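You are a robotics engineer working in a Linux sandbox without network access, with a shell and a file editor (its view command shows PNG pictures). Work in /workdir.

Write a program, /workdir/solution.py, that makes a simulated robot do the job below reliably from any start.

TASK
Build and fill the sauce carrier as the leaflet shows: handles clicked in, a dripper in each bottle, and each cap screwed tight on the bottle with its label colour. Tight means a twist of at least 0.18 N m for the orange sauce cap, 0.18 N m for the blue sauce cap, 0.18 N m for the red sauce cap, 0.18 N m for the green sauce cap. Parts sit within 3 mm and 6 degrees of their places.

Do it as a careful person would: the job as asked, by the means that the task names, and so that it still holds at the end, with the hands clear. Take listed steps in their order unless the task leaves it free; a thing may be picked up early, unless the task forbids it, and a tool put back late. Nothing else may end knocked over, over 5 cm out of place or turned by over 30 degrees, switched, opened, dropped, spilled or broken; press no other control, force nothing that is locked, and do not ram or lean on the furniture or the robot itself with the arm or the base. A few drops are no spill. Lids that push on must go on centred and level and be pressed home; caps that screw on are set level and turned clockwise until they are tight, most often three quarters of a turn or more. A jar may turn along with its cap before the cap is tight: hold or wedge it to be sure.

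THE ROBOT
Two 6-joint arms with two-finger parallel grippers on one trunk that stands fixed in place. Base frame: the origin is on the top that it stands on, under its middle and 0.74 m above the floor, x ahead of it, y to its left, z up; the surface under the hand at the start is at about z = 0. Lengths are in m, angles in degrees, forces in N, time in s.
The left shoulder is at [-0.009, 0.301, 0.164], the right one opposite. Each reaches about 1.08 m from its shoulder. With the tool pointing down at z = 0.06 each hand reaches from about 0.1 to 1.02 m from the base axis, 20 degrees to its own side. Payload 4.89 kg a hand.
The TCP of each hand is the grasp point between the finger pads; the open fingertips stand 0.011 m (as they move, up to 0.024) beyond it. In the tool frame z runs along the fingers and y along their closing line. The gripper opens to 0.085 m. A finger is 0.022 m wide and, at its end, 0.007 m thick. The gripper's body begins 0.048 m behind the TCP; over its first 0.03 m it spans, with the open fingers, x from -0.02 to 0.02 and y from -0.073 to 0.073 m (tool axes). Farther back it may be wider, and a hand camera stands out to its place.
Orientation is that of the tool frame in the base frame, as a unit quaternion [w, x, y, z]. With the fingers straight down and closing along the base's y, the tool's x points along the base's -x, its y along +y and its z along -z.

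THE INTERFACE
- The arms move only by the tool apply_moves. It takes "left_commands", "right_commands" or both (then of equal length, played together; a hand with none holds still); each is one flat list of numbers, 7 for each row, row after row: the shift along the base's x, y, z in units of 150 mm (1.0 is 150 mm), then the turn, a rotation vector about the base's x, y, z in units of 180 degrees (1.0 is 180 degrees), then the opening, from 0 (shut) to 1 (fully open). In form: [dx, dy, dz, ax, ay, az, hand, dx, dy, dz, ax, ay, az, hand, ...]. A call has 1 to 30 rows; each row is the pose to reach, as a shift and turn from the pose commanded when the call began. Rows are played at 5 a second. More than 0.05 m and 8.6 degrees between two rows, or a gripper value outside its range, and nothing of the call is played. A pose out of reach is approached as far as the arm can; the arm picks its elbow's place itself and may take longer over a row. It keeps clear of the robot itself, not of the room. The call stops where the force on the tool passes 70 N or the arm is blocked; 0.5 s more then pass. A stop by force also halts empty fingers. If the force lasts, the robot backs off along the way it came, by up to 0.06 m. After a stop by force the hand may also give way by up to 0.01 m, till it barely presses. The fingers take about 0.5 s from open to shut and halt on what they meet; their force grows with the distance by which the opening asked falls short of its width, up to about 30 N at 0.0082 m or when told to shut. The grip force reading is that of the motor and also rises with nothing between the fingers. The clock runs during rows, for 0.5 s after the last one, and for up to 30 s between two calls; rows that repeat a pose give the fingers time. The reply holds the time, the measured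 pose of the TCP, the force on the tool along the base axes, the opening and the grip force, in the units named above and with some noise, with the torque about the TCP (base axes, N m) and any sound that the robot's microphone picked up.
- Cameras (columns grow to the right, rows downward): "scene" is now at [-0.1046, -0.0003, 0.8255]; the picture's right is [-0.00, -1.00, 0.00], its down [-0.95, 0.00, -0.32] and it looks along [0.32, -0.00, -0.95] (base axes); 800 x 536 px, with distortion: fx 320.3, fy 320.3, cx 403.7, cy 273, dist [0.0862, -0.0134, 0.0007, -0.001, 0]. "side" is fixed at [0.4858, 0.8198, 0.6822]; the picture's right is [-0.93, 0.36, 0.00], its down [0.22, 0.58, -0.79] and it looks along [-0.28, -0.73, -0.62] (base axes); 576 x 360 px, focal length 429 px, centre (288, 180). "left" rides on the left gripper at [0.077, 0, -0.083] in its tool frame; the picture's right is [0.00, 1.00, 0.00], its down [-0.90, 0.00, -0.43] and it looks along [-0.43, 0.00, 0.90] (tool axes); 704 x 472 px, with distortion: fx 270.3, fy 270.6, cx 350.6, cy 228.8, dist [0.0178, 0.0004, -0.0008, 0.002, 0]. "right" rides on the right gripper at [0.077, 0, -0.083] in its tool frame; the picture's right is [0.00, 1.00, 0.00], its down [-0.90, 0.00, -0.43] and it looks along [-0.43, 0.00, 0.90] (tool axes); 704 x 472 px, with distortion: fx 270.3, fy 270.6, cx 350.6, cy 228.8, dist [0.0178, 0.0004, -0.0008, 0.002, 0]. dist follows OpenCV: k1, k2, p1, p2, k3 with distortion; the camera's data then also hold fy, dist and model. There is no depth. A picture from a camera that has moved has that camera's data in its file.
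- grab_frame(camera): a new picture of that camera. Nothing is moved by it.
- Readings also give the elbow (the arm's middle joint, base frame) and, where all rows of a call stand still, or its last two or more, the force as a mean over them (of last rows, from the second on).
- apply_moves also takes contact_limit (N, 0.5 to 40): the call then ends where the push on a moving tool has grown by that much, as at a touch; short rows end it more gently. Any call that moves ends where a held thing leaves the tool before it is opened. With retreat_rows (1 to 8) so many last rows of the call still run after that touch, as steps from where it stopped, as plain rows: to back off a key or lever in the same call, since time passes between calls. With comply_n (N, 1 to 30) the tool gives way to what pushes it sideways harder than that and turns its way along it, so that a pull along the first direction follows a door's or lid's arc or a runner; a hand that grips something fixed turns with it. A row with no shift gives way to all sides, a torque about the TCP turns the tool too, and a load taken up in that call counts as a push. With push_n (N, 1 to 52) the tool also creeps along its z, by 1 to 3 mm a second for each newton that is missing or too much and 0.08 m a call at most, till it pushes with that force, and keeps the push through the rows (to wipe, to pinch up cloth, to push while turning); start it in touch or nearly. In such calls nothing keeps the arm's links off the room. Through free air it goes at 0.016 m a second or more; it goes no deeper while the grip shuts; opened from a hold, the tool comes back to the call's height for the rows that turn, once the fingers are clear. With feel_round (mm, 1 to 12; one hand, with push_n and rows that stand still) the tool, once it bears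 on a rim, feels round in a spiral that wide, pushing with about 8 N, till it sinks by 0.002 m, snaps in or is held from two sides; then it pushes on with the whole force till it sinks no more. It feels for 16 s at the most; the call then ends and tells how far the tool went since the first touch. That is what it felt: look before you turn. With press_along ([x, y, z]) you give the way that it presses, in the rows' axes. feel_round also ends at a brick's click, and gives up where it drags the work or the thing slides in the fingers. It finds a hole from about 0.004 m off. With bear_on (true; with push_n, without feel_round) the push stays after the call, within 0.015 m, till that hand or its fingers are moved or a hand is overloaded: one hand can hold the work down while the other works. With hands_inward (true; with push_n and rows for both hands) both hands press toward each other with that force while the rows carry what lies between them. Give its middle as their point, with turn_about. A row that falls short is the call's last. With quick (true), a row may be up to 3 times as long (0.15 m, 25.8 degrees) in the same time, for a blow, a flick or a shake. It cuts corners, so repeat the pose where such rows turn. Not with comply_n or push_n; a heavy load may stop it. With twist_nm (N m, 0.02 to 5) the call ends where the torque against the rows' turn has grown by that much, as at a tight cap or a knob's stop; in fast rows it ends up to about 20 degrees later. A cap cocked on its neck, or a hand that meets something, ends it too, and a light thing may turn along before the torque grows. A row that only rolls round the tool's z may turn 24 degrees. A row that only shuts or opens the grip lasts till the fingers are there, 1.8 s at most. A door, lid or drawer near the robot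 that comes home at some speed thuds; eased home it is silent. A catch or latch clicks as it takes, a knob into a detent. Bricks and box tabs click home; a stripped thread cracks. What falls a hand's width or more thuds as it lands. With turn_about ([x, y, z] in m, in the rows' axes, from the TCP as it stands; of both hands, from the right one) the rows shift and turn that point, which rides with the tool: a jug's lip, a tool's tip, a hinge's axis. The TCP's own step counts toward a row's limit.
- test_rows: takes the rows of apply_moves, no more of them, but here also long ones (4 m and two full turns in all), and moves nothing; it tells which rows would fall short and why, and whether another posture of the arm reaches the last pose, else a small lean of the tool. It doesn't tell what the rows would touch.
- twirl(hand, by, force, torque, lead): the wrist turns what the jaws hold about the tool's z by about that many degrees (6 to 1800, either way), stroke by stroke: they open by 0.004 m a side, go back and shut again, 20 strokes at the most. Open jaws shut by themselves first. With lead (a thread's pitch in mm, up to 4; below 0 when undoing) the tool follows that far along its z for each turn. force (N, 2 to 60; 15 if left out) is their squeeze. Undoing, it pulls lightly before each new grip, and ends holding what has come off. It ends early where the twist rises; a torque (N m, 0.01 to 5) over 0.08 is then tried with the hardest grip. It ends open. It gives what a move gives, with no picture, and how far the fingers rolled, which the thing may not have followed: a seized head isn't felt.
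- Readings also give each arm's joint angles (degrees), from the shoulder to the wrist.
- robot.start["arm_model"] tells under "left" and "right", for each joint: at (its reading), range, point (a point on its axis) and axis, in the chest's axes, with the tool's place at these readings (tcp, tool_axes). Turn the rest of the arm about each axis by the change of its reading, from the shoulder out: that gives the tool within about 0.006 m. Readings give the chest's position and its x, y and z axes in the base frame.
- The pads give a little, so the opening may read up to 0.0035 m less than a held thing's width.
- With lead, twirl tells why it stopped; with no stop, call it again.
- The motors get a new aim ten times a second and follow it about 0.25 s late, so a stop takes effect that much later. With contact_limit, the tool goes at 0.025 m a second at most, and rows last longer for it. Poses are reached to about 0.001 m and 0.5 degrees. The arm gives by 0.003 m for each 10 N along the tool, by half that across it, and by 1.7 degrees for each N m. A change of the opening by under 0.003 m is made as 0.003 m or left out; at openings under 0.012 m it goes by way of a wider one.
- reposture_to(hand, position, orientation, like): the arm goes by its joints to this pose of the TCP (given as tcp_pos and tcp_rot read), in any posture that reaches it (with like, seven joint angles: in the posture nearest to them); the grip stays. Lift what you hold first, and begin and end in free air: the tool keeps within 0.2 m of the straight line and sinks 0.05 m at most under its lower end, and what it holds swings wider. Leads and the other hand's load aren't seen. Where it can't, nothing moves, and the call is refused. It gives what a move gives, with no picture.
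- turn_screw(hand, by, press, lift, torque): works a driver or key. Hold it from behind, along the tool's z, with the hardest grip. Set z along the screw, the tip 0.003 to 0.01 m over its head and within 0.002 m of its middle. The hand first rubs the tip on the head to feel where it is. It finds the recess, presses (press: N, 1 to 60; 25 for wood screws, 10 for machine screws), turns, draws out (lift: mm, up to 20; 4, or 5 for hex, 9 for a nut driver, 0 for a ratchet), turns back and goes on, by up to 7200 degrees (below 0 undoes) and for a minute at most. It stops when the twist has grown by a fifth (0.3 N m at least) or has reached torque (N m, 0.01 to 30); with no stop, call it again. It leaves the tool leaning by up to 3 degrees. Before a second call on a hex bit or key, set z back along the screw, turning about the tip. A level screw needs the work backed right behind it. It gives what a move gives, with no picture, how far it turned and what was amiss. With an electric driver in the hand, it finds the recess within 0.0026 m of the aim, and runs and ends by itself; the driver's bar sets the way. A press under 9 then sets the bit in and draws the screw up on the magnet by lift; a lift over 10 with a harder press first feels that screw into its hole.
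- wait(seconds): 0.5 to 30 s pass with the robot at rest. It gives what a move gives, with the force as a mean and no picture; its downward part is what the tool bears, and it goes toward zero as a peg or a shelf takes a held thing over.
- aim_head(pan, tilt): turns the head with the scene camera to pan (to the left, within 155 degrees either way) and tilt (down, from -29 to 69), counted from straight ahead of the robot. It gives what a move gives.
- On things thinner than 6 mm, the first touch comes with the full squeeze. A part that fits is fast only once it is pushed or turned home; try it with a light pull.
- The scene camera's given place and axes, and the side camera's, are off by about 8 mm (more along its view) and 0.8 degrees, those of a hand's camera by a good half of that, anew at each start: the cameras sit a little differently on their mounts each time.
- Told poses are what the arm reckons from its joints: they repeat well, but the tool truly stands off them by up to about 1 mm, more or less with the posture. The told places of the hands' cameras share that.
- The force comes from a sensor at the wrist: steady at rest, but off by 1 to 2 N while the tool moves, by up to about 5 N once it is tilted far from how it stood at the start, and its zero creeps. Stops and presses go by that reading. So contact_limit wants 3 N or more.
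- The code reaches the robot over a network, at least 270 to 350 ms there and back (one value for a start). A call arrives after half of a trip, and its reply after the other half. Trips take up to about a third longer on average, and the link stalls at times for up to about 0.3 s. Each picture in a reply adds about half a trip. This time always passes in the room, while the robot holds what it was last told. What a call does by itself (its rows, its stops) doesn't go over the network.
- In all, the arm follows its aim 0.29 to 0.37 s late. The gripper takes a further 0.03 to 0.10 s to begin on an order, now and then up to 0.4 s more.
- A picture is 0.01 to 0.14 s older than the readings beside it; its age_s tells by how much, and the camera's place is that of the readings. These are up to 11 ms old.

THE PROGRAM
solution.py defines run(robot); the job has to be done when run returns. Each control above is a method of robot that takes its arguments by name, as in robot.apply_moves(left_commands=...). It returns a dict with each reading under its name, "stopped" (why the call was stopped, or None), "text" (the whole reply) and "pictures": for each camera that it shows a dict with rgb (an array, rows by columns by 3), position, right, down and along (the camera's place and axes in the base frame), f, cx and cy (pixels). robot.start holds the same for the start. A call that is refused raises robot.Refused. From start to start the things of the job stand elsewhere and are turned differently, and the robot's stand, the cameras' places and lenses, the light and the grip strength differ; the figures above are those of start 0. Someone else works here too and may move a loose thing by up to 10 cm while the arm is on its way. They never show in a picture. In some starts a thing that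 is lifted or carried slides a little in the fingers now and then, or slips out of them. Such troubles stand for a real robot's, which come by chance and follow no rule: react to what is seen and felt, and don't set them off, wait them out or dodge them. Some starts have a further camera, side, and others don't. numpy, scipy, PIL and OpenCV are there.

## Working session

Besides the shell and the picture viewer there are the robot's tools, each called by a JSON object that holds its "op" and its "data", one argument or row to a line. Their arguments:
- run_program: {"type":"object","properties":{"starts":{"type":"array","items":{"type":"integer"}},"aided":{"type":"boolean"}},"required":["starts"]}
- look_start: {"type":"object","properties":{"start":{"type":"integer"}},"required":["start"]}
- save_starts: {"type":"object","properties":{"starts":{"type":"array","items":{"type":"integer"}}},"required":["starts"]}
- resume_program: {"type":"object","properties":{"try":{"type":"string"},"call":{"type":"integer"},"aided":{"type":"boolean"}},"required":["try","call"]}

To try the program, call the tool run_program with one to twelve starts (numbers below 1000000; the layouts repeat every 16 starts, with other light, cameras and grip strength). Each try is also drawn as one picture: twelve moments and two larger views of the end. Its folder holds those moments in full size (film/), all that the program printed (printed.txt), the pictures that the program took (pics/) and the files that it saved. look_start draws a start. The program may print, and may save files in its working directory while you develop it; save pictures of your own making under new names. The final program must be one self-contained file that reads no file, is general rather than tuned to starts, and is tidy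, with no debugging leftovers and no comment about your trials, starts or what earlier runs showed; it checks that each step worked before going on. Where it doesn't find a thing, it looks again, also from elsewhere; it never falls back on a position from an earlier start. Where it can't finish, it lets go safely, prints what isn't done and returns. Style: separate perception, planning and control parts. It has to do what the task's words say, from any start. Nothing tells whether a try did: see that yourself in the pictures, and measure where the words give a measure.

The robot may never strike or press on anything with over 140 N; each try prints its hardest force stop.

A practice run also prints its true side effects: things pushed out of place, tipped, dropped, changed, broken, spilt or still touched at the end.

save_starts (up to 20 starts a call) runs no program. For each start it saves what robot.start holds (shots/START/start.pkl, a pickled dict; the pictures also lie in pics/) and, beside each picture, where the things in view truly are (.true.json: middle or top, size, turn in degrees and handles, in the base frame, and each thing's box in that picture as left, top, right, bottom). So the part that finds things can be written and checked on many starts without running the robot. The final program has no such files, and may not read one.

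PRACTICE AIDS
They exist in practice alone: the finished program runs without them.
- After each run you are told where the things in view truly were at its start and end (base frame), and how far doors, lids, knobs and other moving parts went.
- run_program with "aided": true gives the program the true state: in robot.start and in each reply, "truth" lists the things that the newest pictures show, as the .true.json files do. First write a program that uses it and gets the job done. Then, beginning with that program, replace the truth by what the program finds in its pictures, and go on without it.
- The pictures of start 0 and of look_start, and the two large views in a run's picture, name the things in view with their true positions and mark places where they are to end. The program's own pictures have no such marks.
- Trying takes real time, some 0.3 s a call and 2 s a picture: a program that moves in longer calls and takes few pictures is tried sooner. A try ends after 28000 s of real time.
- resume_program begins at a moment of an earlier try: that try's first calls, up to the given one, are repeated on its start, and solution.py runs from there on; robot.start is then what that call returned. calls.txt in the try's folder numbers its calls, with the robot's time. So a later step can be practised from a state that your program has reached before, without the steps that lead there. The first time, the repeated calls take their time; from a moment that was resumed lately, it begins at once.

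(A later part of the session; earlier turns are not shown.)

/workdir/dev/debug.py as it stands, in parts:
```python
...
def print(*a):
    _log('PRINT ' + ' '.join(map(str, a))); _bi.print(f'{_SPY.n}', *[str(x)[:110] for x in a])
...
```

```bash
cd /workdir && cat dev/twists.py; grep -n "screw_on" runs/045_start265/log.txt
```

```text
import re,sys,glob
import numpy as np
for f in sorted(glob.glob(f'/workdir/runs/{sys.argv[1]}_start*/log.txt')):
    out=[]; idle=[]; cur=None
    for line in open(f):
        m=re.search(r' mv .*w(-?[\d.]+) F\[(.*?)\] T\[(.*?)\]',line)
        if 'screw_on' in line: cur=[]; idle=[]; out.append((idle,cur))
        if 'centre' in line or 'click_in' in line: cur=None
        if m and cur is not None:
            t=float(m[3].split()[2])
            if "'push_n': 51" in line: cur.append(t)
            elif 'push_n' not in line and not cur: idle.append(t)
    if out: print(f.split('/')[-2][9:],' | '.join(' '.join(f'{100*(t-np.median(i)):.0f}' for t in c[1:]) for i,c in out), ' idle sd %.3f'%np.mean([np.std(i) for i,c in out if i]))
652:412 856 screw_on blue cap(-28.5, 0, 146)
767:486 1028 screw_on red cap(28.5, 0, 146)
884:562 1202 screw_on green cap(85.5, 0, 146)
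1004:641 1379 screw_on orange cap(-85.5, 0, 146)
```

```bash
cd /workdir && grep "push_n': 51" runs/045_start265/log.txt | cut -c1-200 | sed -n 14,40p
```

```text
517 1108   mv l n9 {'push_n': 51, 'bear_on': True} p[364.9 592.3 193.3] w0.0 F[ 0.  -0.1 51.1] T[-0.06 -0.15  0.25] 
518 1111   mv l n9 {'push_n': 51, 'bear_on': True} p[365.3 593.3 193.1] w0.0 F[-1.6  0.1 52. ] T[ 0.06 -0.24  0.29] 
519 1114   mv l n9 {'push_n': 51, 'bear_on': True} p[366.1 593.2 193.3] w0.0 F[-0.8  4.1 50.7] T[ 0.14 -0.32  0.24] 
582 1260   mv l n8 {'push_n': 51, 'press_along': [0, 0, -1], 'bear_on': True} p[422.6 596.4 193.3] w0.0 F[-6.3 -4.8 51.3] T[-0.18  0.19  0.05] 
583 1263   mv l n9 {'push_n': 51, 'bear_on': True} p[421.7 596.7 193.2] w0.0 F[-2.1 -4.1 48.8] T[-0.04 -0.04  0.24] 
584 1265   mv l n9 {'push_n': 51, 'bear_on': True} p[422.  597.  193.2] w0.0 F[-0.3 -0.8 49.9] T[-0.01 -0.21  0.14] 
585 1268   mv l n9 {'push_n': 51, 'bear_on': True} p[422.  596.7 193.2] w0.0 F[ 2.4  0.8 50. ] T[-0.04 -0.29  0.14] 
586 1271   mv l n9 {'push_n': 51, 'bear_on': True} p[422.3 595.1 193.3] w0.0 F[ 5.3 -1.5 51.7] T[-0.16 -0.25  0.22] 
587 1274   mv l n9 {'push_n': 51, 'bear_on': True} p[420.6 594.6 193.4] w0.0 F[ 3.8 -4.4 50.5] T[-0.18 -0.18  0.18] 
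588 1277   mv l n9 {'push_n': 51, 'bear_on': True} p[420.2 595.3 193.2] w0.0 F[-0.5 -5.5 51.2] T[-0.23 -0.04  0.18] 
589 1279   mv l n9 {'push_n': 51, 'bear_on': True} p[420.  597.2 193.4] w0.0 F[-3.9 -5.6 51.9] T[-0.1   0.03  0.19] 
590 1282   mv l n9 {'push_n': 51, 'bear_on': True} p[422.  597.1 193. ] w0.0 F[-4.8  0.6 50.4] T[ 0.   -0.08  0.17] 
662 1439   mv l n8 {'push_n': 51, 'press_along': [0, 0, -1], 'bear_on': True} p[250.7 587.5 193.3] w0.0 F[-2.9 -6.6 50.7] T[-0.48  0.09  0.02] 
663 1442   mv l n9 {'push_n': 51, 'bear_on': True} p[251.2 586.  193.3] w0.0 F[-1.3 -4.8 51.5] T[-0.25  0.04  0.21] 
664 1445   mv l n9 {'push_n': 51, 'bear_on': True} p[250.7 586.5 193.2] w0.0 F[ 0.4  0.7 50.9] T[-0.06 -0.21  0.23] 
665 1447   mv l n9 {'push_n': 51, 'bear_on': True} p[251.2 586.2 193.3] w0.0 F[ 1.6  2.1 50.2] T[-0.04 -0.26  0.23] 
666 1450   mv l n9 {'push_n': 51, 'bear_on': True} p[251.6 584.8 193.2] w0.0 F[ 4.3  2.6 50.3] T[-0.24 -0.33  0.22] 
667 1453   mv l n9 {'push_n': 51, 'bear_on': True} p[250.3 584.4 193.2] w0.0 F[ 4.1 -1.6 51. ] T[-0.19 -0.22  0.28] 
668 1456   mv l n9 {'push_n': 51, 'bear_on': True} p[250.5 584.7 193.1] w0.0 F[ 0.8 -2.6 50.7] T[-0.21 -0.08  0.3 ] 
700 1519   mv l n8 {'push_n': 51, 'press_along': [0, 0, -1], 'bear_on': True} p[463.7 598.7 149.3] w0.0 F[-8.4 -5.  50. ] T[-0.22 -0.01  0.04] {'heard': 'snap'}
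726 1571   mv l n8 {'push_n': 51, 'press_along': [0, 0, -1], 'bear_on': True} p[208.1 582.2 149.2] w0.0 F[-3.5 -7.4 48.7] T[-0.21 -0.12  0.  ] {'heard': 'snap'}
```

```bash
cd /workdir && grep -n "CAP_WIDTH\b.*=\|def cap_shape" -A7 src/c_kit.py | head -40; grep -n "^CAP =" -A5 src/c_kit.py; grep -n "def fingertip" -A8 src/*.py; cat > dev/twist0.py <<'E'
import re,sys,glob
import numpy as np
for f in sorted(glob.glob(f'/workdir/runs/{sys.argv[1]}_start*/log.txt')):
    out=[]; idle=[]; 
    for line in open(f):
        m=re.search(r' mv (.) .*w(-?[\d.]+) F\[(.*?)\] T\[(.*?)\]',line)
        if not m: continue
        t=float(m[4].split()[2])
        if "'push_n': 51, 'press_along'" in line: out.append(f"{m[1]}{100*(t-np.median(idle[-4:])):+.0f}")
        elif 'push_n' not in line: idle.append(t)
    print(f.split('/')[-2][9:],' '.join(out))
E
python dev/twist0.py 045; grep -n "screw_on" runs/045_start265/log.txt | head -1; awk '$1>=575 && $1<=600' runs/045_start265/log.txt | cut -c1-190
```

```text
60:def cap_shape():
61-    profile = [(0, 14.65), (30, 14.65)]
62-    return Shape(1.5).lathe(profile).rings(profile)
63-
64-
65-def tray_shape(half_x, half_y, racks=()):
66-    shape = Shape(5).boxes(racks)
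67-    floor = [[(-half_x, half_x), (-half_y, half_y), (0, 4)]]
--
159:CAP_WIDTH = 29.7 * MM
160-LOOSE, HELD, FITTED = "loose", "held", "fitted"
161-
162-LEAFLET = Kind("leaflet", 1, leaflet_shape())
163-BLUE_TRAY = Kind("blue tray", 1, tray_shape(147.5, 133, RACKS), ("slate",),
164-                 grid((-125, -40, 30), np.linspace(-110, 110, 6), [4]), spins=(0,), least_support=(0.58,))
165-WHITE_TRAY = Kind("white tray", 1, tray_shape(149, 120.5), ("white",),
166-                  grid(np.linspace(-130, 130, 5), np.linspace(-105, 105, 4), [4]),
206:CAP = Kind("cap", 4, cap_shape(), SAUCES, np.r_[band(10, 8), band(10, 28)],
207-           tints=((0.46, 0.54), (-0.3, -0.32), (1.0, 0.17), (-0.32, 0.38)),
208-           rests=((0, 0, 0), (0, 90, 0)), spins=ANY_SPIN, least_in_sight=0.7, least_support=(0.6, 0.71),
209-           pinches=(Pinch((0, 0, 20), 29.7, 8, (0, 15, 30, 45, 60)),))
210-TRAYS = (BLUE_TRAY, WHITE_TRAY)
211-PLATES = (SLAT, DIVIDER)
src/c_kit.py:254:def fingertip(width):
src/c_kit.py-255-    """How far the fingertips stand beyond the TCP at this opening."""
src/c_kit.py-256-    return -0.0328 + np.sqrt(0.0572 ** 2 - (width / 2 - 0.0057) ** 2)
src/c_kit.py-257-
src/c_kit.py-258-
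src/c_kit.py-259-def hand_shape(width):
src/c_kit.py-260-    """The fingers, their links and the palm in the tool frame."""
src/c_kit.py-261-    gap, tip = width / 2 / MM, fingertip(width) / MM
src/c_kit.py-262-    finger = [[(-11, 11), (gap, gap + 7), (tip - 37.5, tip)],
260 
261 l+2 l+4 l+5 l+2 l+0 l-1
262 l+0 l+2 l+1 l+0 l+2 l-1
263 r+1 r+4 r+2 r+2 r+1 l+5
264 l+3 l+1 l+3 l+2 l+1 l+2
265 l+2 l+1 l+4 l+1 l+2 l-2
266 l+2 l+2 l+4 l+3 l-3 l+1
267 l-2 l+4 l+2 l+2 l+1 l+0
268 l+2 l+1 l+2 l+2 l+3 l-0
269 l+3 l+0 l+2 l+2 l+0 l+0
272 l+2 l+2 l+2 l+2 r-4 r+2
275 l+1 l+0 l+1 l+2 l+0 l+2
652:412 856 screw_on blue cap(-28.5, 0, 146)
575 1243   mv l n23 {'push_n': 8} p[421.  595.9 178.3] w29.6 F[-0.2 -0.6  7.7] T[-0.02 -0.32  0.09] 
576 1245   mv l n2  p[421.  595.9 178.3] w43.2 F[-0.8 -0.4  0.4] T[ 0.   -0.13  0.02] 
577 1248   mv l n10 {'quick': True} p[420.3 595.2 174.6] w43.2 F[-1.1 -0.5  0.7] T[ 0.04 -0.18  0.01] 
578 1251   mv l n10 {'quick': True} p[421.1 596.4 178.8] w43.2 F[-1.  -0.8  0.6] T[ 0.06 -0.14  0.01] 
579 1253   mv l n3  p[421.6 595.6 205.9] w43.2 F[-1.1 -0.3  0.5] T[ 0.01 -0.17  0.01] 
580 1254   mv l n2  p[421.7 595.6 206.2] w0.0 F[-0.9 -0.4  0.5] T[ 0.03 -0.14  0.  ] 
581 1257   mv l n10 {'contact_limit': 5} p[421.7 595.7 194.1] w0.0 F[-1.2 -0.5  1.5] T[ 0.03 -0.16  0.03] {'stopped': 'stopped in row 10 (left hand): touch l', 'stopped in row 10 (left hand)
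582 1260   mv l n8 {'push_n': 51, 'press_along': [0, 0, -1], 'bear_on': True} p[422.6 596.4 193.3] w0.0 F[-6.3 -4.8 51.3] T[-0.18  0.19  0.05] 
583 1263   mv l n9 {'push_n': 51, 'bear_on': True} p[421.7 596.7 193.2] w0.0 F[-2.1 -4.1 48.8] T[-0.04 -0.04  0.24] 
584 1265   mv l n9 {'push_n': 51, 'bear_on': True} p[422.  597.  193.2] w0.0 F[-0.3 -0.8 49.9] T[-0.01 -0.21  0.14] 
585 1268   mv l n9 {'push_n': 51, 'bear_on': True} p[422.  596.7 193.2] w0.0 F[ 2.4  0.8 50. ] T[-0.04 -0.29  0.14] 
586 1271   mv l n9 {'push_n': 51, 'bear_on': True} p[422.3 595.1 193.3] w0.0 F[ 5.3 -1.5 51.7] T[-0.16 -0.25  0.22] 
587 1274   mv l n9 {'push_n': 51, 'bear_on': True} p[420.6 594.6 193.4] w0.0 F[ 3.8 -4.4 50.5] T[-0.18 -0.18  0.18] 
588 1277   mv l n9 {'push_n': 51, 'bear_on': True} p[420.2 595.3 193.2] w0.0 F[-0.5 -5.5 51.2] T[-0.23 -0.04  0.18] 
589 1279   mv l n9 {'push_n': 51, 'bear_on': True} p[420.  597.2 193.4] w0.0 F[-3.9 -5.6 51.9] T[-0.1   0.03  0.19] 
590 1282   mv l n9 {'push_n': 51, 'bear_on': True} p[422.  597.1 193. ] w0.0 F[-4.8  0.6 50.4] T[ 0.   -0.08  0.17] 
591 1284   mv l n5  p[421.5 595.8 194.3] w0.0 F[-0.8  0.3  2.2] T[ 0.   -0.15  0.01] 
592 1286   mv l n5  p[422.5 596.  263.7] w0.0 F[-0.8 -0.2  0.3] T[-0.02 -0.13  0.01] 
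592 1286 centre green cap(85.5, 0, 146)
592 1286 stand_before left <green cap [421.2 595.9 140. ] y48.9 up1.00 fitted> [ 0. -0. 36.] 0.0437
592 1286 route [ 0.78  0.38  0.34  0.01  0.01 -1.19] [ 0.79  0.38  0.32 -0.   -0.   -0.34] [-2.9322,2.9322] 0.0437 []
592 1286   route -> [[ 0.79  0.38  0.32 -0.   -0.   -0.34]] cpu0.1
593 1289   mv l n8  p[421.  596.  245.9] w44.0 F[-0.8  0.   0.5] T[-0.05 -0.12  0.02] 
594 1289   update cpu0.1 
594 1289   closeup True <green cap [417.3 597.2 140. ] y48.9 up1.00 fitted> moved[-3.88  1.38  0.  ] sup0.73 cpu0.1
594 1289   closeup True < base [336.1 588.8   0. ] y4.1 up1.00 loose> moved[ 1.02 -0.16  0.14] sup0.81 true-est[-0.1  0.2 -0. ] yaw4.0 tilt0 cpu0.6
594 1289 stand_before left <green cap [417.3 597.2 140. ] y48.9 up1.00 fitted> [ 0.  0. 36.] 0.0437
594 1289 route [ 0.79  0.38  0.32 -0.    0.   -0.34] [ 0.8   0.38  0.32  0.   -0.    2.88] [-2.9322,2.9322] 0.0440 []
594 1289   route -> [[ 0.8   0.38  0.32  0.   -0.    2.88]] cpu0.1
595 1294   mv l n14  p[420.3 596.6 245.6] w44.0 F[-0.8 -0.4  0.9] T[ 0.01 -0.13  0.02] 
596 1298   mv l n14  p[416.3 596.9 246.5] w44.0 F[-0.7 -0.4  0.7] T[ 0.01 -0.13  0.01] 
597 1298   update cpu0.1 
597 1298   closeup True <green cap [416.4 597.4 140. ] y48.9 up1.00 fitted> moved[-0.89  0.19  0.  ] sup0.76 cpu0.1
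597 1298   closeup True < base [335.3 589.2   0. ] y4.1 up1.00 loose> moved[-0.77  0.43 -0.05] sup0.67 true-est[ 0.7 -0.2 -0. ] yaw4.0 tilt0 cpu0.7
598 1301   mv l n3  p[417.1 597.8 216.5] w44.0 F[-1.   0.1  1.1] T[-0.06 -0.15  0.02] 
599 1304   mv l n10 {'contact_limit': 6} p[416.1 597.2 175.7] w44.0 F[-0.9  0.   1.1] T[-0.04 -0.13  0.03] 
600 1305   mv l n1  p[416.  597.3 175.8] w44.0 F[-0.7  0.   0.7] T[-0.05 -0.11  0.03] 
```

```bash
cd /workdir && awk '$1>=19 && $1<=60' runs/045_start268/log.txt | cut -c1-210 | head -75; echo; awk '$1>=205 && $1<=212' runs/045_start262/log.txt | cut -c1-250 | head -30
```

```text
19 38   update cpu1.5 +< base [330.7 284.7   0. ] y177.7 up1.00 loose>s0.72 true-est[ 0.3 -1.7 -0. ] yaw178.0 tilt0
19 38 go_to_see [0.37 0.12 0.02] 0.2400 [[0.41 0.33 0.43]]
19 38 route [ 0.38  0.28  0.42 -0.   -0.    1.71] [-0.45  0.41  0.42 -0.    0.    1.5 ] [-2.9322,2.9322] 0.0850 []
19 38   route -> [[-0.45  0.41  0.42 -0.    0.    1.5 ]] cpu0.1
20 43   mv l n10  p[370.  120.3 339.9] w85.1 F[-0.1  0.8  0. ] T[-0.14  0.    0.  ] 
21 43   update cpu0.5 +< white tray [337.1  65.9   0. ] y-0.0 up1.00 loose>s0.89 +< leaflet [501.2 364.4   0. ] y0.0 up1.00 loose>s0.00 +<blue cap [ 73.8 115.3   0. ] y0.0 up1.00 loose>s0.86 +<green cap [300.9 
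21 43 find base slat
21 43 base_shift < base [332.  284.3   0. ] y177.7 up1.00 loose>
21 43   base_shift -> T(left w25.2 lean0 c0.52) cpu14.5
21 43 stand_before left < base [332.  284.3   0. ] y177.7 up1.00 loose> [-124.7    0.    70. ] 0.0392
21 43 route [-0.46  0.41  0.42 -0.    0.    1.51] [-0.02  0.4   0.22  0.   -0.   -1.59] [-2.9322,2.9322] 0.0850 []
21 43   route -> [[-0.02  0.4   0.22  0.   -0.   -1.59]] cpu0.1
22 65   mv l n22  p[456.2 279.5 140.3] w39.2 F[-0.7  0.6  0.3] T[-0.1  -0.11  0.01] 
23 65   update cpu1.7 
23 65   closeup False < base [332.  284.3   0. ] y177.7 up1.00 loose?> moved[0. 0. 0.] sup0.08 true-est[-22.   70.7   0. ] yaw178.0 tilt0 cpu0.7
23 65 PRINT Setback: the left arm does not see the base where it was.
23 65 recover 
23 65 find base slat
23 65 go_to_see [0.33 0.28 0.02] 0.2400 []
23 65 route [-0.02  0.4   0.22 -0.    0.   -1.6 ] [-0.02  0.27  0.34 -0.   -0.   -1.02] [-2.9322,2.9322] 0.0392 []
23 65   route -> [[-0.02  0.27  0.34 -0.   -0.   -1.02]] cpu0.1
24 71   mv l n6  p[329.6 280.3 260.3] w39.2 F[ 0.4  0.  -0.5] T[-0.01  0.06  0.  ] 
25 71   update cpu0.6 ~< base [310.1 354.8   0. ] y178.1 up1.00 loose> true-est[-0.1  0.2 -0. ] yaw178.0 tilt0
25 71 base_shift < base [310.1 354.8   0. ] y178.1 up1.00 loose>
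25 71   base_shift -> T(right w25.2 lean0 c0.83) cpu175.0
25 71 stand_before right < base [310.1 354.8   0. ] y178.1 up1.00 loose> [-124.7    0.    70. ] 0.0392
25 71 route [-0.02  0.27  0.34 -0.   -0.   -1.03] [2.62 0.36 0.42 0.   0.   0.  ] [-2.9322,2.9322] 0.0392 []
25 71   route -> [[2.62 0.36 0.42 0.   0.   0.  ]] cpu0.1
26 106   mv l n15  p[274.8 688.2 300.8] w39.2 F[ 0.1  0.6 -0.7] T[-0.08  0.04  0.  ] 
27 110   mv l n15  p[-184.9  715.9  341.3] w39.2 F[ 0.8  0.7 -0.5] T[-0.11  0.12  0.01] 
27 110 route [-2.61  0.36  0.42  0.01 -0.   -0.  ] [ 0.96  0.85  0.22  0.   -0.   -2.57] [-2.9322,2.9322] 0.0850 []
27 110   route -> [[ 0.32  0.46  0.43  0.    0.   -1.62] [ 0.96  0.85  0.22  0 cpu0.8
28 115   mv r n18  p[ 351.6 -740.   344.3] w39.2 F[-0.2 -0.2  0.2] T[ 0.03 -0.05 -0.03] 
29 120   mv r n18  p[ 456.1 -146.1  348.2] w39.2 F[ 0.  -0.6  0.3] T[ 0.1   0.   -0.01] 
30 124   mv r n17  p[434.9 349.8 139.1] w39.2 F[-0.1 -0.5  0.4] T[ 0.08 -0.02 -0.01] 
31 124   update cpu0.1 
31 124   closeup True < base [309.8 355.2   0. ] y177.8 up1.00 loose> moved[-0.   -0.01 -0.  ] sup0.72 true-est[ 0.2 -0.2 -0. ] yaw178.0 tilt0 cpu0.2
32 127   mv r n3  p[434.8 350.4 110.5] w39.2 F[-0.1  0.3  0.3] T[-0.03 -0.02  0.  ] 
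33 130   mv r n10 {'contact_limit': 6} p[434.1 350.1  70.5] w39.2 F[-0.1 -0.2  0.3] T[ 0.03 -0.03 -0.01] 
34 131   mv r n1  p[433.7 351.3  69.5] w39.2 F[-0.2 -0.1  0.6] T[ 0.02 -0.07  0.01] 
35 132   mv r n1  p[435.2 350.5  70.5] w39.2 F[-0.2 -0.3  0.5] T[ 0.04 -0.02 -0.02] 
36 133   mv r n1  p[434.3 350.1  69.4] w39.2 F[-0.1  0.1  0.2] T[-0.02 -0.01  0.  ] 
37 135   mv r n2  p[434.4 349.9  69.4] w25.6 F[ 1.  -0.1  1. ] T[-0.19  0.24  0.04] 
38 138   mv r n19 {'contact_limit': 15} p[427.8 301.2  69.7] w25.6 F[-1.  -0.8  0.5] T[-0.01  0.1   0.29] {'right hand out of reach, approached as far as the arm can': 'row 11 (row 11: joint 6 at its end (1 is 
38 138 PRINT Setback: the right arm fell short of its aim.
38 138 recover 
39 140   mv r n2  p[427.9 301.3  69.6] w40.0 F[0.2 0.1 0.4] T[0.01 0.03 0.  ] 
40 142   mv r n5  p[427.9 301.5 140.5] w40.0 F[-0.2 -0.3 -0.2] T[ 0.04 -0.04  0.  ] 
41 142   update cpu1.7 
41 142 find base slat
41 142 base_shift < base [309.8 355.2   0. ] y177.8 up1.00 loose>
41 142   base_shift -> T(right w25.2 lean0 c1.49) cpu165.1
41 142 stand_before right < base [309.8 355.2   0. ] y177.8 up1.00 loose> [-124.7    0.    70. ] 0.0392
41 142 route [ 0.93  0.8   0.22  0.    0.   -3.06] [ 0.96  0.85  0.22  0.   -0.   -2.57] [-2.9322,2.9322] 0.0400 []
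41 142   route -> [[ 0.96  0.85  0.22  0.   -0.   -2.57]] cpu0.1
42 174   mv r n5  p[434.4 350.  139.8] w40.0 F[ 0.2 -0.3  0.2] T[0.05 0.02 0.01] 
43 174   update cpu0.1 
43 174   closeup False < base [309.8 355.2   0. ] y177.8 up1.00 loose?> moved[0. 0. 0.] sup0.07 true-est[12.2 11.8 -0. ] yaw149.0 tilt0 cpu0.9
43 174 PRINT Setback: the right arm does not see the base where it was.
43 174 recover 
43 174 find base slat
43 174 go_to_see [0.29 0.36 0.02] 0.2400 []
43 174 route [ 0.96  0.85  0.22  0.   -0.   -2.57] [ 1.02  0.66  0.31 -0.27  0.16  0.53] [-2.9322,2.9322] 0.0400 []
43 174   route -> [[ 1.02  0.66  0.31 -0.27  0.16  0.53]] cpu0.1
44 180   mv r n14  p[361.5 320.4 190.8] w40.0 F[0.4 0.  0.3] T[-0.01  0.06  0.  ] 
45 184   mv r n14  p[290.  285.5 248.3] w40.0 F[0.8 0.  0.5] T[-0.02  0.09  0.02] 
46 184   update cpu0.7 ~< base [323.7 367.4   0. ] y148.3 up1.00 loose> true-est[-1.7 -0.4 -0. ] yaw149.0 tilt0
46 184 base_shift < base [323.7 367.4   0. ] y148.3 up1.00 loose>
46 184   base_shift -> T(left w25.2 lean0 c2.27) cpu138.0
46 184 stand_before left < base [323.7 367.4   0. ] y148.3 up1.00 loose> [-124.7    0.    70. ] 0.0392
46 184 route [ 1.02  0.66  0.31 -0.27  0.16  0.53] [-2.62  0.36  0.42  0.    0.    0.  ] [-2.9322,2.9322] 0.0400 []
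46 184   route -> [[-0.41  0.48  0.42  0.    0.    0.73] [-2.62  0.36  0.42  0 cpu0.2
47 221   mv r n27  p[ 552.1 -486.7  344.6] w40.0 F[-0.3 -0.1  0.3] T[ 0.03 -0.04 -0.03] 
48 225   mv r n14  p[ 218.2 -830.3  343.6] w40.0 F[0.3 0.  0.3] T[0.03 0.06 0.  ] 
49 229   mv r n14  p[-184.  -715.6  341.4] w40.0 F[ 0.1 -0.1  0.8] T[ 0.03  0.01 -0.01] 

205 457   mv l n2  p[243.9 105.6 145.9] w22.4 F[ 0.  -0.2 -0.1] T[ 0.17 -0.18  0.  ] 
206 459   mv l n5  p[243.7 105.9 206.4] w22.4 F[-0.1 -0.3 -3.2] T[ 0.06 -0.01 -0.01] 
207 459   inhand bottle [ 0. -0.  0.  0.  0. -0.] sup0.68 true-est[-0.2  0.4  0.4] yaw-89.0 tilt1
207 459   update cpu2.4 
207 459 insert left red bottle(28.5, 0, 12) [-0. -0.  0.]
207 459 route [-0.66  0.34  0.28 -0.   -0.01 -0.13] [ 1.01  0.23  0.32 -0.   -0.   -0.06] [-2.9322,2.9322] 0.0224 [[-0.01  0.02  0.15] [ 0.01 -0.01  0.  ] [ 0.01 -0.02  0.09]
207 459   route -> None cpu5.2
207 459 PRINT Setback: the left arm has no free way.
207 459 recover 
208 469   mv l n5  p[243.6 105.4 266.5] w22.4 F[-0.2 -0.2 -3.3] T[ 0.04  0.   -0.02] 
208 469 set_down left [243.5 105.2   0. ] None
208 469 route [-0.66  0.34  0.34 -0.   -0.01 -0.12] [-0.67  0.34  0.28 -0.   -0.   -0.12] [-2.9322,2.9322] 0.0224 [[-0.01  0.02  0.15] [ 0.01 -0.01  0.  ] [ 0.01 -0.02  0.09]
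208 469   route -> [[-0.67  0.34  0.28 -0.   -0.   -0.12]] cpu0.1
209 471   mv l n3  p[244.  105.4 205.3] w22.4 F[-0.2 -0.5 -2.8] T[ 0.08 -0.02  0.  ] 
210 471   inhand bottle [ 0.  0.  0.  0. -0. -0.] sup0.69 true-est[-0.6 -0.2 -0.5] yaw-89.0 tilt1
210 471   update cpu2.3 
211 476   mv l n7  p[242.8 105.  178.5] w22.4 F[-0.4 -0.1 -2.3] T[ 0.03 -0.04 -0.01] 
211 476 lower_load left [243.5 105.2   0. ] 0.0210
212 478   mv l n4 {'contact_limit': 5} p[243.3 105.2 166.5] w22.4 F[ 0.1 -0.2 -2.3] T[ 0.04  0.03 -0.01] 
```

```bash
cd /workdir && cat src/f_arm.py
```

```text
# ======================================================================================
# Planning: the arms and the room that they need
# ======================================================================================

TOOL_DOWN = turn(Y * np.pi)
CRUISE = 0.42
BERTH = 0.02
TRAVEL_WEIGHTS = np.array([0.6, 1, 1, 0.33, 0.33, 0.2])

# A capsule is a row of seven numbers: two end points and a radius.
CAMERA_POLE = np.array([[0, 0, 0, 0, 0, 0.075, 0.058], [-0.1, 0, 0.11, 0.055, 0, 0.11, 0.033],
                        [-0.01, 0, 0.12, -0.17, 0, 0.85, 0.03]])
HAND_CAPSULES = np.array([[-0.03, 0, -0.1, 0.08, 0, -0.1, 0.036], [0, -0.05, -0.055, 0, 0.05, -0.055, 0.04],
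                          [0, -0.04, -0.01, 0, 0.04, -0.01, 0.03]])


class Linkage:
    """One arm, elbow up and wrist outward.

    A posture is the arm's heading, the reach and height of the wrist from the shoulder, and the
    tool's pitch, roll and spin from straight down. The methods take and give stacks of them.
    """

    UPPER_ARM, FOREARM, OFFSET, WRIST, TOOL = 0.425, 0.392, 0.134, 0.1, 0.242
    LOW = np.array([-168 * DEG, 0.06, -0.1, -100 * DEG, -72 * DEG, -172 * DEG])
    HIGH = np.array([168 * DEG, 0.92, 0.47, 100 * DEG, 72 * DEG, 172 * DEG])
    JOINTS_LOW, JOINTS_HIGH = np.array([(-90, 20, -60), (90, 160, 265)]) * DEG  # shoulder, elbow, wrist
    HOUSING, UPPER, ELBOW, LOWER = range(1, 5)
    HOUSING_SWEEP = 0.225

    def __init__(self, shoulder):
        self.shoulder = np.asarray(shoulder, float)
        self.outward = np.sign(shoulder[1])

    def _angles(self, postures):
        """The upper arm's angle from upright, and the elbow's bend."""
        reach, height, pitch = postures.T[1:4]
        out, up = reach - self.WRIST * np.cos(pitch), height + self.WRIST * np.sin(pitch)
        excess = out ** 2 + up ** 2 - self.UPPER_ARM ** 2 - self.FOREARM ** 2
        bend = np.arccos(np.clip(excess / (2 * self.UPPER_ARM * self.FOREARM), -1, 1))
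        lead = np.arctan2(self.FOREARM * np.sin(bend), self.UPPER_ARM + self.FOREARM * np.cos(bend))
        return np.arctan2(out, up) - lead, bend

    def _wrists(self, postures):
        heading, reach, height = postures.T[:3, :, None]
        ahead = np.cos(heading) * X + np.sin(heading) * Y
        aside = self.outward * np.cross(ahead, Z)
        return self.shoulder + reach * ahead + self.OFFSET * aside + height * Z, ahead, aside

    def poses(self, postures):
        turned = Rotation.from_rotvec(postures[:, :1] * Z) * Rotation.from_euler("YXZ", postures[:, 3:])
        return shift(self._wrists(postures)[0]) @ turn(turned.as_rotvec()) @ TOOL_DOWN @ shift(self.TOOL * Z)

    def postures(self, poses):
        """The nearest posture for each tool pose; `overreach` tells whether it is a real one."""
        x, y, z = (poses[:, :3, 3] - self.TOOL * poses[:, :3, 2] - self.shoulder).T
        reach = np.sqrt(np.maximum(x * x + y * y - self.OFFSET ** 2, 0))
        heading = wrapped(np.arctan2(y, x) + self.outward * np.arctan2(self.OFFSET, reach))
        local = turn(-heading[:, None] * Z) @ poses @ TOOL_DOWN
        return np.c_[heading, reach, z, np.arctan2(local[:, 0, 2], local[:, 2, 2]),
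                     np.arcsin(np.clip(-local[:, 1, 2], -1, 1)), np.arctan2(local[:, 1, 0], local[:, 1, 1])]

    def joint_angles(self, posture):
        """What the joints read, in degrees, in a posture with the tool upright."""
        upper, bend = self._angles(posture)
        heading, spin = self.outward * posture[[0, 5]]
        return np.array([-heading, upper, 0, bend, upper + bend, np.pi / 2, spin]) / DEG

    def overreach(self, postures):
        """By what angle each posture goes beyond the arm's range; below zero within it."""
        upper, bend = self._angles(postures)
        joints = np.c_[upper, bend, upper + bend - postures[:, 3]]
        return np.c_[np.maximum(self.LOW - postures, postures - self.HIGH) * [1, 5, 5, 1, 1, 1],
                     np.maximum(self.JOINTS_LOW - joints, joints - self.JOINTS_HIGH)].max(axis=1)

    def capsules(self, postures):
        """Column, shoulder housing, upper arm, elbow, forearm and three wrist links, by posture."""
        wrist, ahead, aside = self._wrists(postures)
        upper, pitch = self._angles(postures)[0][:, None], postures[:, 3:4]
        shoulder, tool = self.shoulder + 0 * wrist, self.poses(postures)[:, :3, 2]
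        elbow = shoulder + self.UPPER_ARM * (np.sin(upper) * ahead + np.cos(upper) * Z)
        knuckle = wrist - self.WRIST * (np.cos(pitch) * ahead - np.sin(pitch) * Z)
        links = [(shoulder - 0.16 * Z, shoulder + 0.02 * Z, 0.063),
                 (shoulder + 0.038 * aside, shoulder + 0.158 * aside, 0.06),
                 (shoulder + 0.138 * aside, elbow + 0.138 * aside, 0.05),
                 (elbow + 0.027 * aside, elbow + 0.147 * aside, 0.055),
                 (elbow + 0.007 * aside, knuckle - 0.127 * aside, 0.04),
                 (knuckle - 0.147 * aside, knuckle, 0.041), (knuckle, wrist, 0.043),
                 (wrist - 0.02 * tool, wrist + 0.14 * tool, 0.041)]
        return np.stack([np.c_[start, end, np.full(len(end), radius)] for start, end, radius in links], axis=1)

    def spheres(self, pose, width):
        """Spheres (x, y, z, radius) that fill the arm and its hand, with the tool at this pose."""
        hand, arm = hand_spheres(round(width, 3)), self.capsules(self.postures(pose[None]))[0]
        return np.r_[np.c_[apply(pose, hand[:, :3]), hand[:, 3]], beads(arm, 12)]


def beads(capsules, count):
    """Spheres (x, y, z, radius) along capsules; the capsules' axis of the array becomes theirs."""
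    first, last = capsules[..., [0, 1, 2, 6]], capsules[..., 3:]
    return np.concatenate(list(np.linspace(first, last, count)), axis=-2)


def capsule_gaps(spheres, capsules):
    """By posture, the least gap between any of its spheres and any of its capsules."""
    axes = capsules[..., None, :, 3:6] - capsules[..., None, :, :3]
    offsets = spheres[..., None, :3] - capsules[..., None, :, :3]
    along = np.clip(np.sum(offsets * axes, axis=-1) / np.sum(axes * axes, axis=-1), 0, 1)
    gaps = length(offsets - along[..., None] * axes) - spheres[..., 3:] - capsules[..., None, :, 6]
    return gaps.min(axis=(1, 2))


def shape_of(capsules):
    shape = Shape()
    for capsule in capsules:
        axis, radius = capsule[3:6] - capsule[:3], capsule[6] / MM
        frame = shift(capsule[:3]) @ turn(Rotation.align_vectors([axis], [Z])[0].as_rotvec())
        shape.lathe([(-0.7 * radius, radius), (length(axis) / MM + 0.7 * radius, radius)], frame)
    return shape


@lru_cache(maxsize=None)
def hand_spheres(width):
    """Spheres that fill the fingers, the palm and the camera's housings, in the tool frame."""
    spheres = []
    for box in hand_shape(width).solids + CAMERA_HOUSINGS.solids:
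        size = box.high - box.low
        counts = np.ceil(size / np.clip(1.4 * size.min(), 0.008, 0.021)).astype(int)
        middles = box.low + (grid(*map(np.arange, counts)) + 0.5) * size / counts
        spheres.append(np.c_[middles, np.full(len(middles), 0.35 * length(size / counts))])
    return np.vstack(spheres)


@dataclass
class Room:
    """What one arm has to keep clear of: things, capsules, and the planes round its work.

    Only the `strip` of the table (from y, to y) is known; elsewhere the hand stays high.
    """
    linkage: Linkage
    things: list
    capsules: np.ndarray
    wall: float
    strip: tuple = (0, 0)
    ceiling = 0.68
    unknown_height = 0.27
    robot_berth = 0.031
    housing_bulge = 0.026

    def gaps_to_things(self, spheres):
        gaps = np.full(spheres.shape[:-1], 2 * BERTH)
        for thing in self.things:
            shape = thing.kind.shape
            extent = length(shape.bounds.high - shape.middle)
            near = length(spheres[..., :3] - thing.middle) - spheres[..., 3] < extent + gaps
            local = apply(inverse(thing.pose), spheres[near, :3])
            nearer = shape.bounds.distance(local) - spheres[near, 3] < gaps[near]
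            near[near] = nearer
            if nearer.any():
                gaps[near] = np.minimum(gaps[near], shape.distance(local[nearer]) - spheres[near, 3])
        return gaps.min(axis=-1)

    def clearance(self, postures, width, load=np.zeros((0, 3)), leeway=0.0):
        """By posture, the least gap round the arm, the hand and the points of its load; -1 if out of range."""
        result = np.full(len(postures), -1.0)
        allowed = self.linkage.overreach(postures) <= leeway
        if not allowed.any():
            return result
        own, poses = self.linkage.capsules(postures[allowed]), self.linkage.poses(postures[allowed])
        held = np.r_[hand_spheres(round(width, 3)), np.c_[load, np.zeros(len(load))]]
        hand = np.dstack([apply(poses, held[:, :3]), np.tile(held[:, 3], (len(poses), 1))])
        front = np.hstack([hand, beads(own[:, Linkage.LOWER + 1:], 5)])
        moving = np.hstack([front, beads(own[:, Linkage.UPPER:Linkage.LOWER + 1], 9)])
        bulky = beads(own[:, Linkage.ELBOW:-1], 9) + [0, 0, 0, self.housing_bulge]
        x, y, z, radius = np.moveaxis(front, -1, 0)
        floor = np.where((self.strip[0] < y) & (y < self.strip[1]), 0, self.unknown_height)
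        planes = np.min([z - floor, self.wall - x, self.ceiling - z] - radius, axis=(0, 2))
        robot = np.min([capsule_gaps(moving, self.capsules), capsule_gaps(front, own[:, :Linkage.ELBOW]),
                        capsule_gaps(hand, own[:, [Linkage.LOWER]]) + 0.01], axis=0)
        things = self.gaps_to_things(np.hstack([moving, bulky]))
        result[allowed] = np.min([planes, things, 3 * (robot - self.robot_berth)], axis=0)
        return result

    def free_headings(self, posture, berth):
        """The range that the arm can swing through while its shoulder housing gives things this berth."""
        ends = []
        for limit in Linkage.LOW[0], Linkage.HIGH[0]:
            sweep = np.linspace(posture, np.r_[limit, posture[1:]], 240)
            gaps = self.gaps_to_things(beads(self.linkage.capsules(sweep)[:, [Linkage.HOUSING]], 4))
            ends.append(sweep[np.cumprod(gaps >= min(gaps[0], berth)).sum() - 1, 0])
        return ends

    def _waypoints(self, ends, count=200):
        """Postures to pass through: above both ends of a way, and scattered round them."""
        above = [np.r_[end[:2], height, end[3:5] * level, end[5]] for end in ends for level in (1, 0)
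                 for height in np.arange(CRUISE, min(end[2] + 0.01, CRUISE - 0.01), -0.035)]
        low, high = ends.min(axis=0) - 0.7, ends.max(axis=0) + 0.7
        low[1:5], high[1:5] = (0.22, 0.24, 0, 0), (0.65, CRUISE + 0.01, 0, 0)
        return np.r_[np.unique(np.round(above, 3), axis=0), np.random.default_rng(0).uniform(low, high, (count, 6))]

    def route(self, start, goal, headings, width, load):
        """The postures to go through from start to goal within a range of headings, or None if no way is free.

        The way keeps a full berth, but for its ends, which may be in tight places. A load is carried low.
        """
        ends = np.array([start, goal])
        overreach = self.linkage.overreach(ends)
        leeway = max(overreach.max() + DEG, 0)
        end_gaps = self.clearance(ends, width, load, leeway)
        low, high = headings + np.array([-3, 3]) * DEG
        if not low < goal[0] < high or overreach[1] > 3 * DEG:
            return None
        extra = self._waypoints(ends)
        extra[:, 0] = np.clip(extra[:, 0], low, high)
        nodes = np.r_[ends, extra[self.clearance(extra, width, load) > min(BERTH, end_gaps.max())]]

        @lru_cache(maxsize=None)
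        def is_free(a, b):
            way = np.linspace(nodes[a], nodes[b], int(lengths[a, b] / 0.014))
            from_ends = cdist(way * TRAVEL_WEIGHTS, ends * TRAVEL_WEIGHTS)
            needed = np.minimum((end_gaps - 1.5 * MM + np.maximum(from_ends - 0.06, 0) / 6).min(axis=1), BERTH)
            needed = np.where(from_ends.min(axis=1) > 0.08, np.maximum(needed, 0), needed)
            return all(np.all(self.clearance(way[first::4], width, load, leeway) >= needed[first::4])
                       for first in (2, 0, 1, 3))

        lengths = cdist(nodes * TRAVEL_WEIGHTS, nodes * TRAVEL_WEIGHTS) + 0.1
        costs = lengths * np.exp(2 * bool(len(load)) * np.add.outer(nodes[:, 2], nodes[:, 2]))
        for _ in range(500):
            totals, previous = dijkstra(costs, indices=1, return_predecessors=True)
            if np.isinf(totals[0]):
                break
            path = [0]
            while path[-1] != 1:
                path.append(previous[path[-1]])
            blocked = next((leg for leg in zip(path, path[1:]) if not is_free(*sorted(leg))), None)
            if blocked is None:
                return nodes[path[1:]]
            costs[blocked] = costs[blocked[::-1]] = 0
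        return None
```

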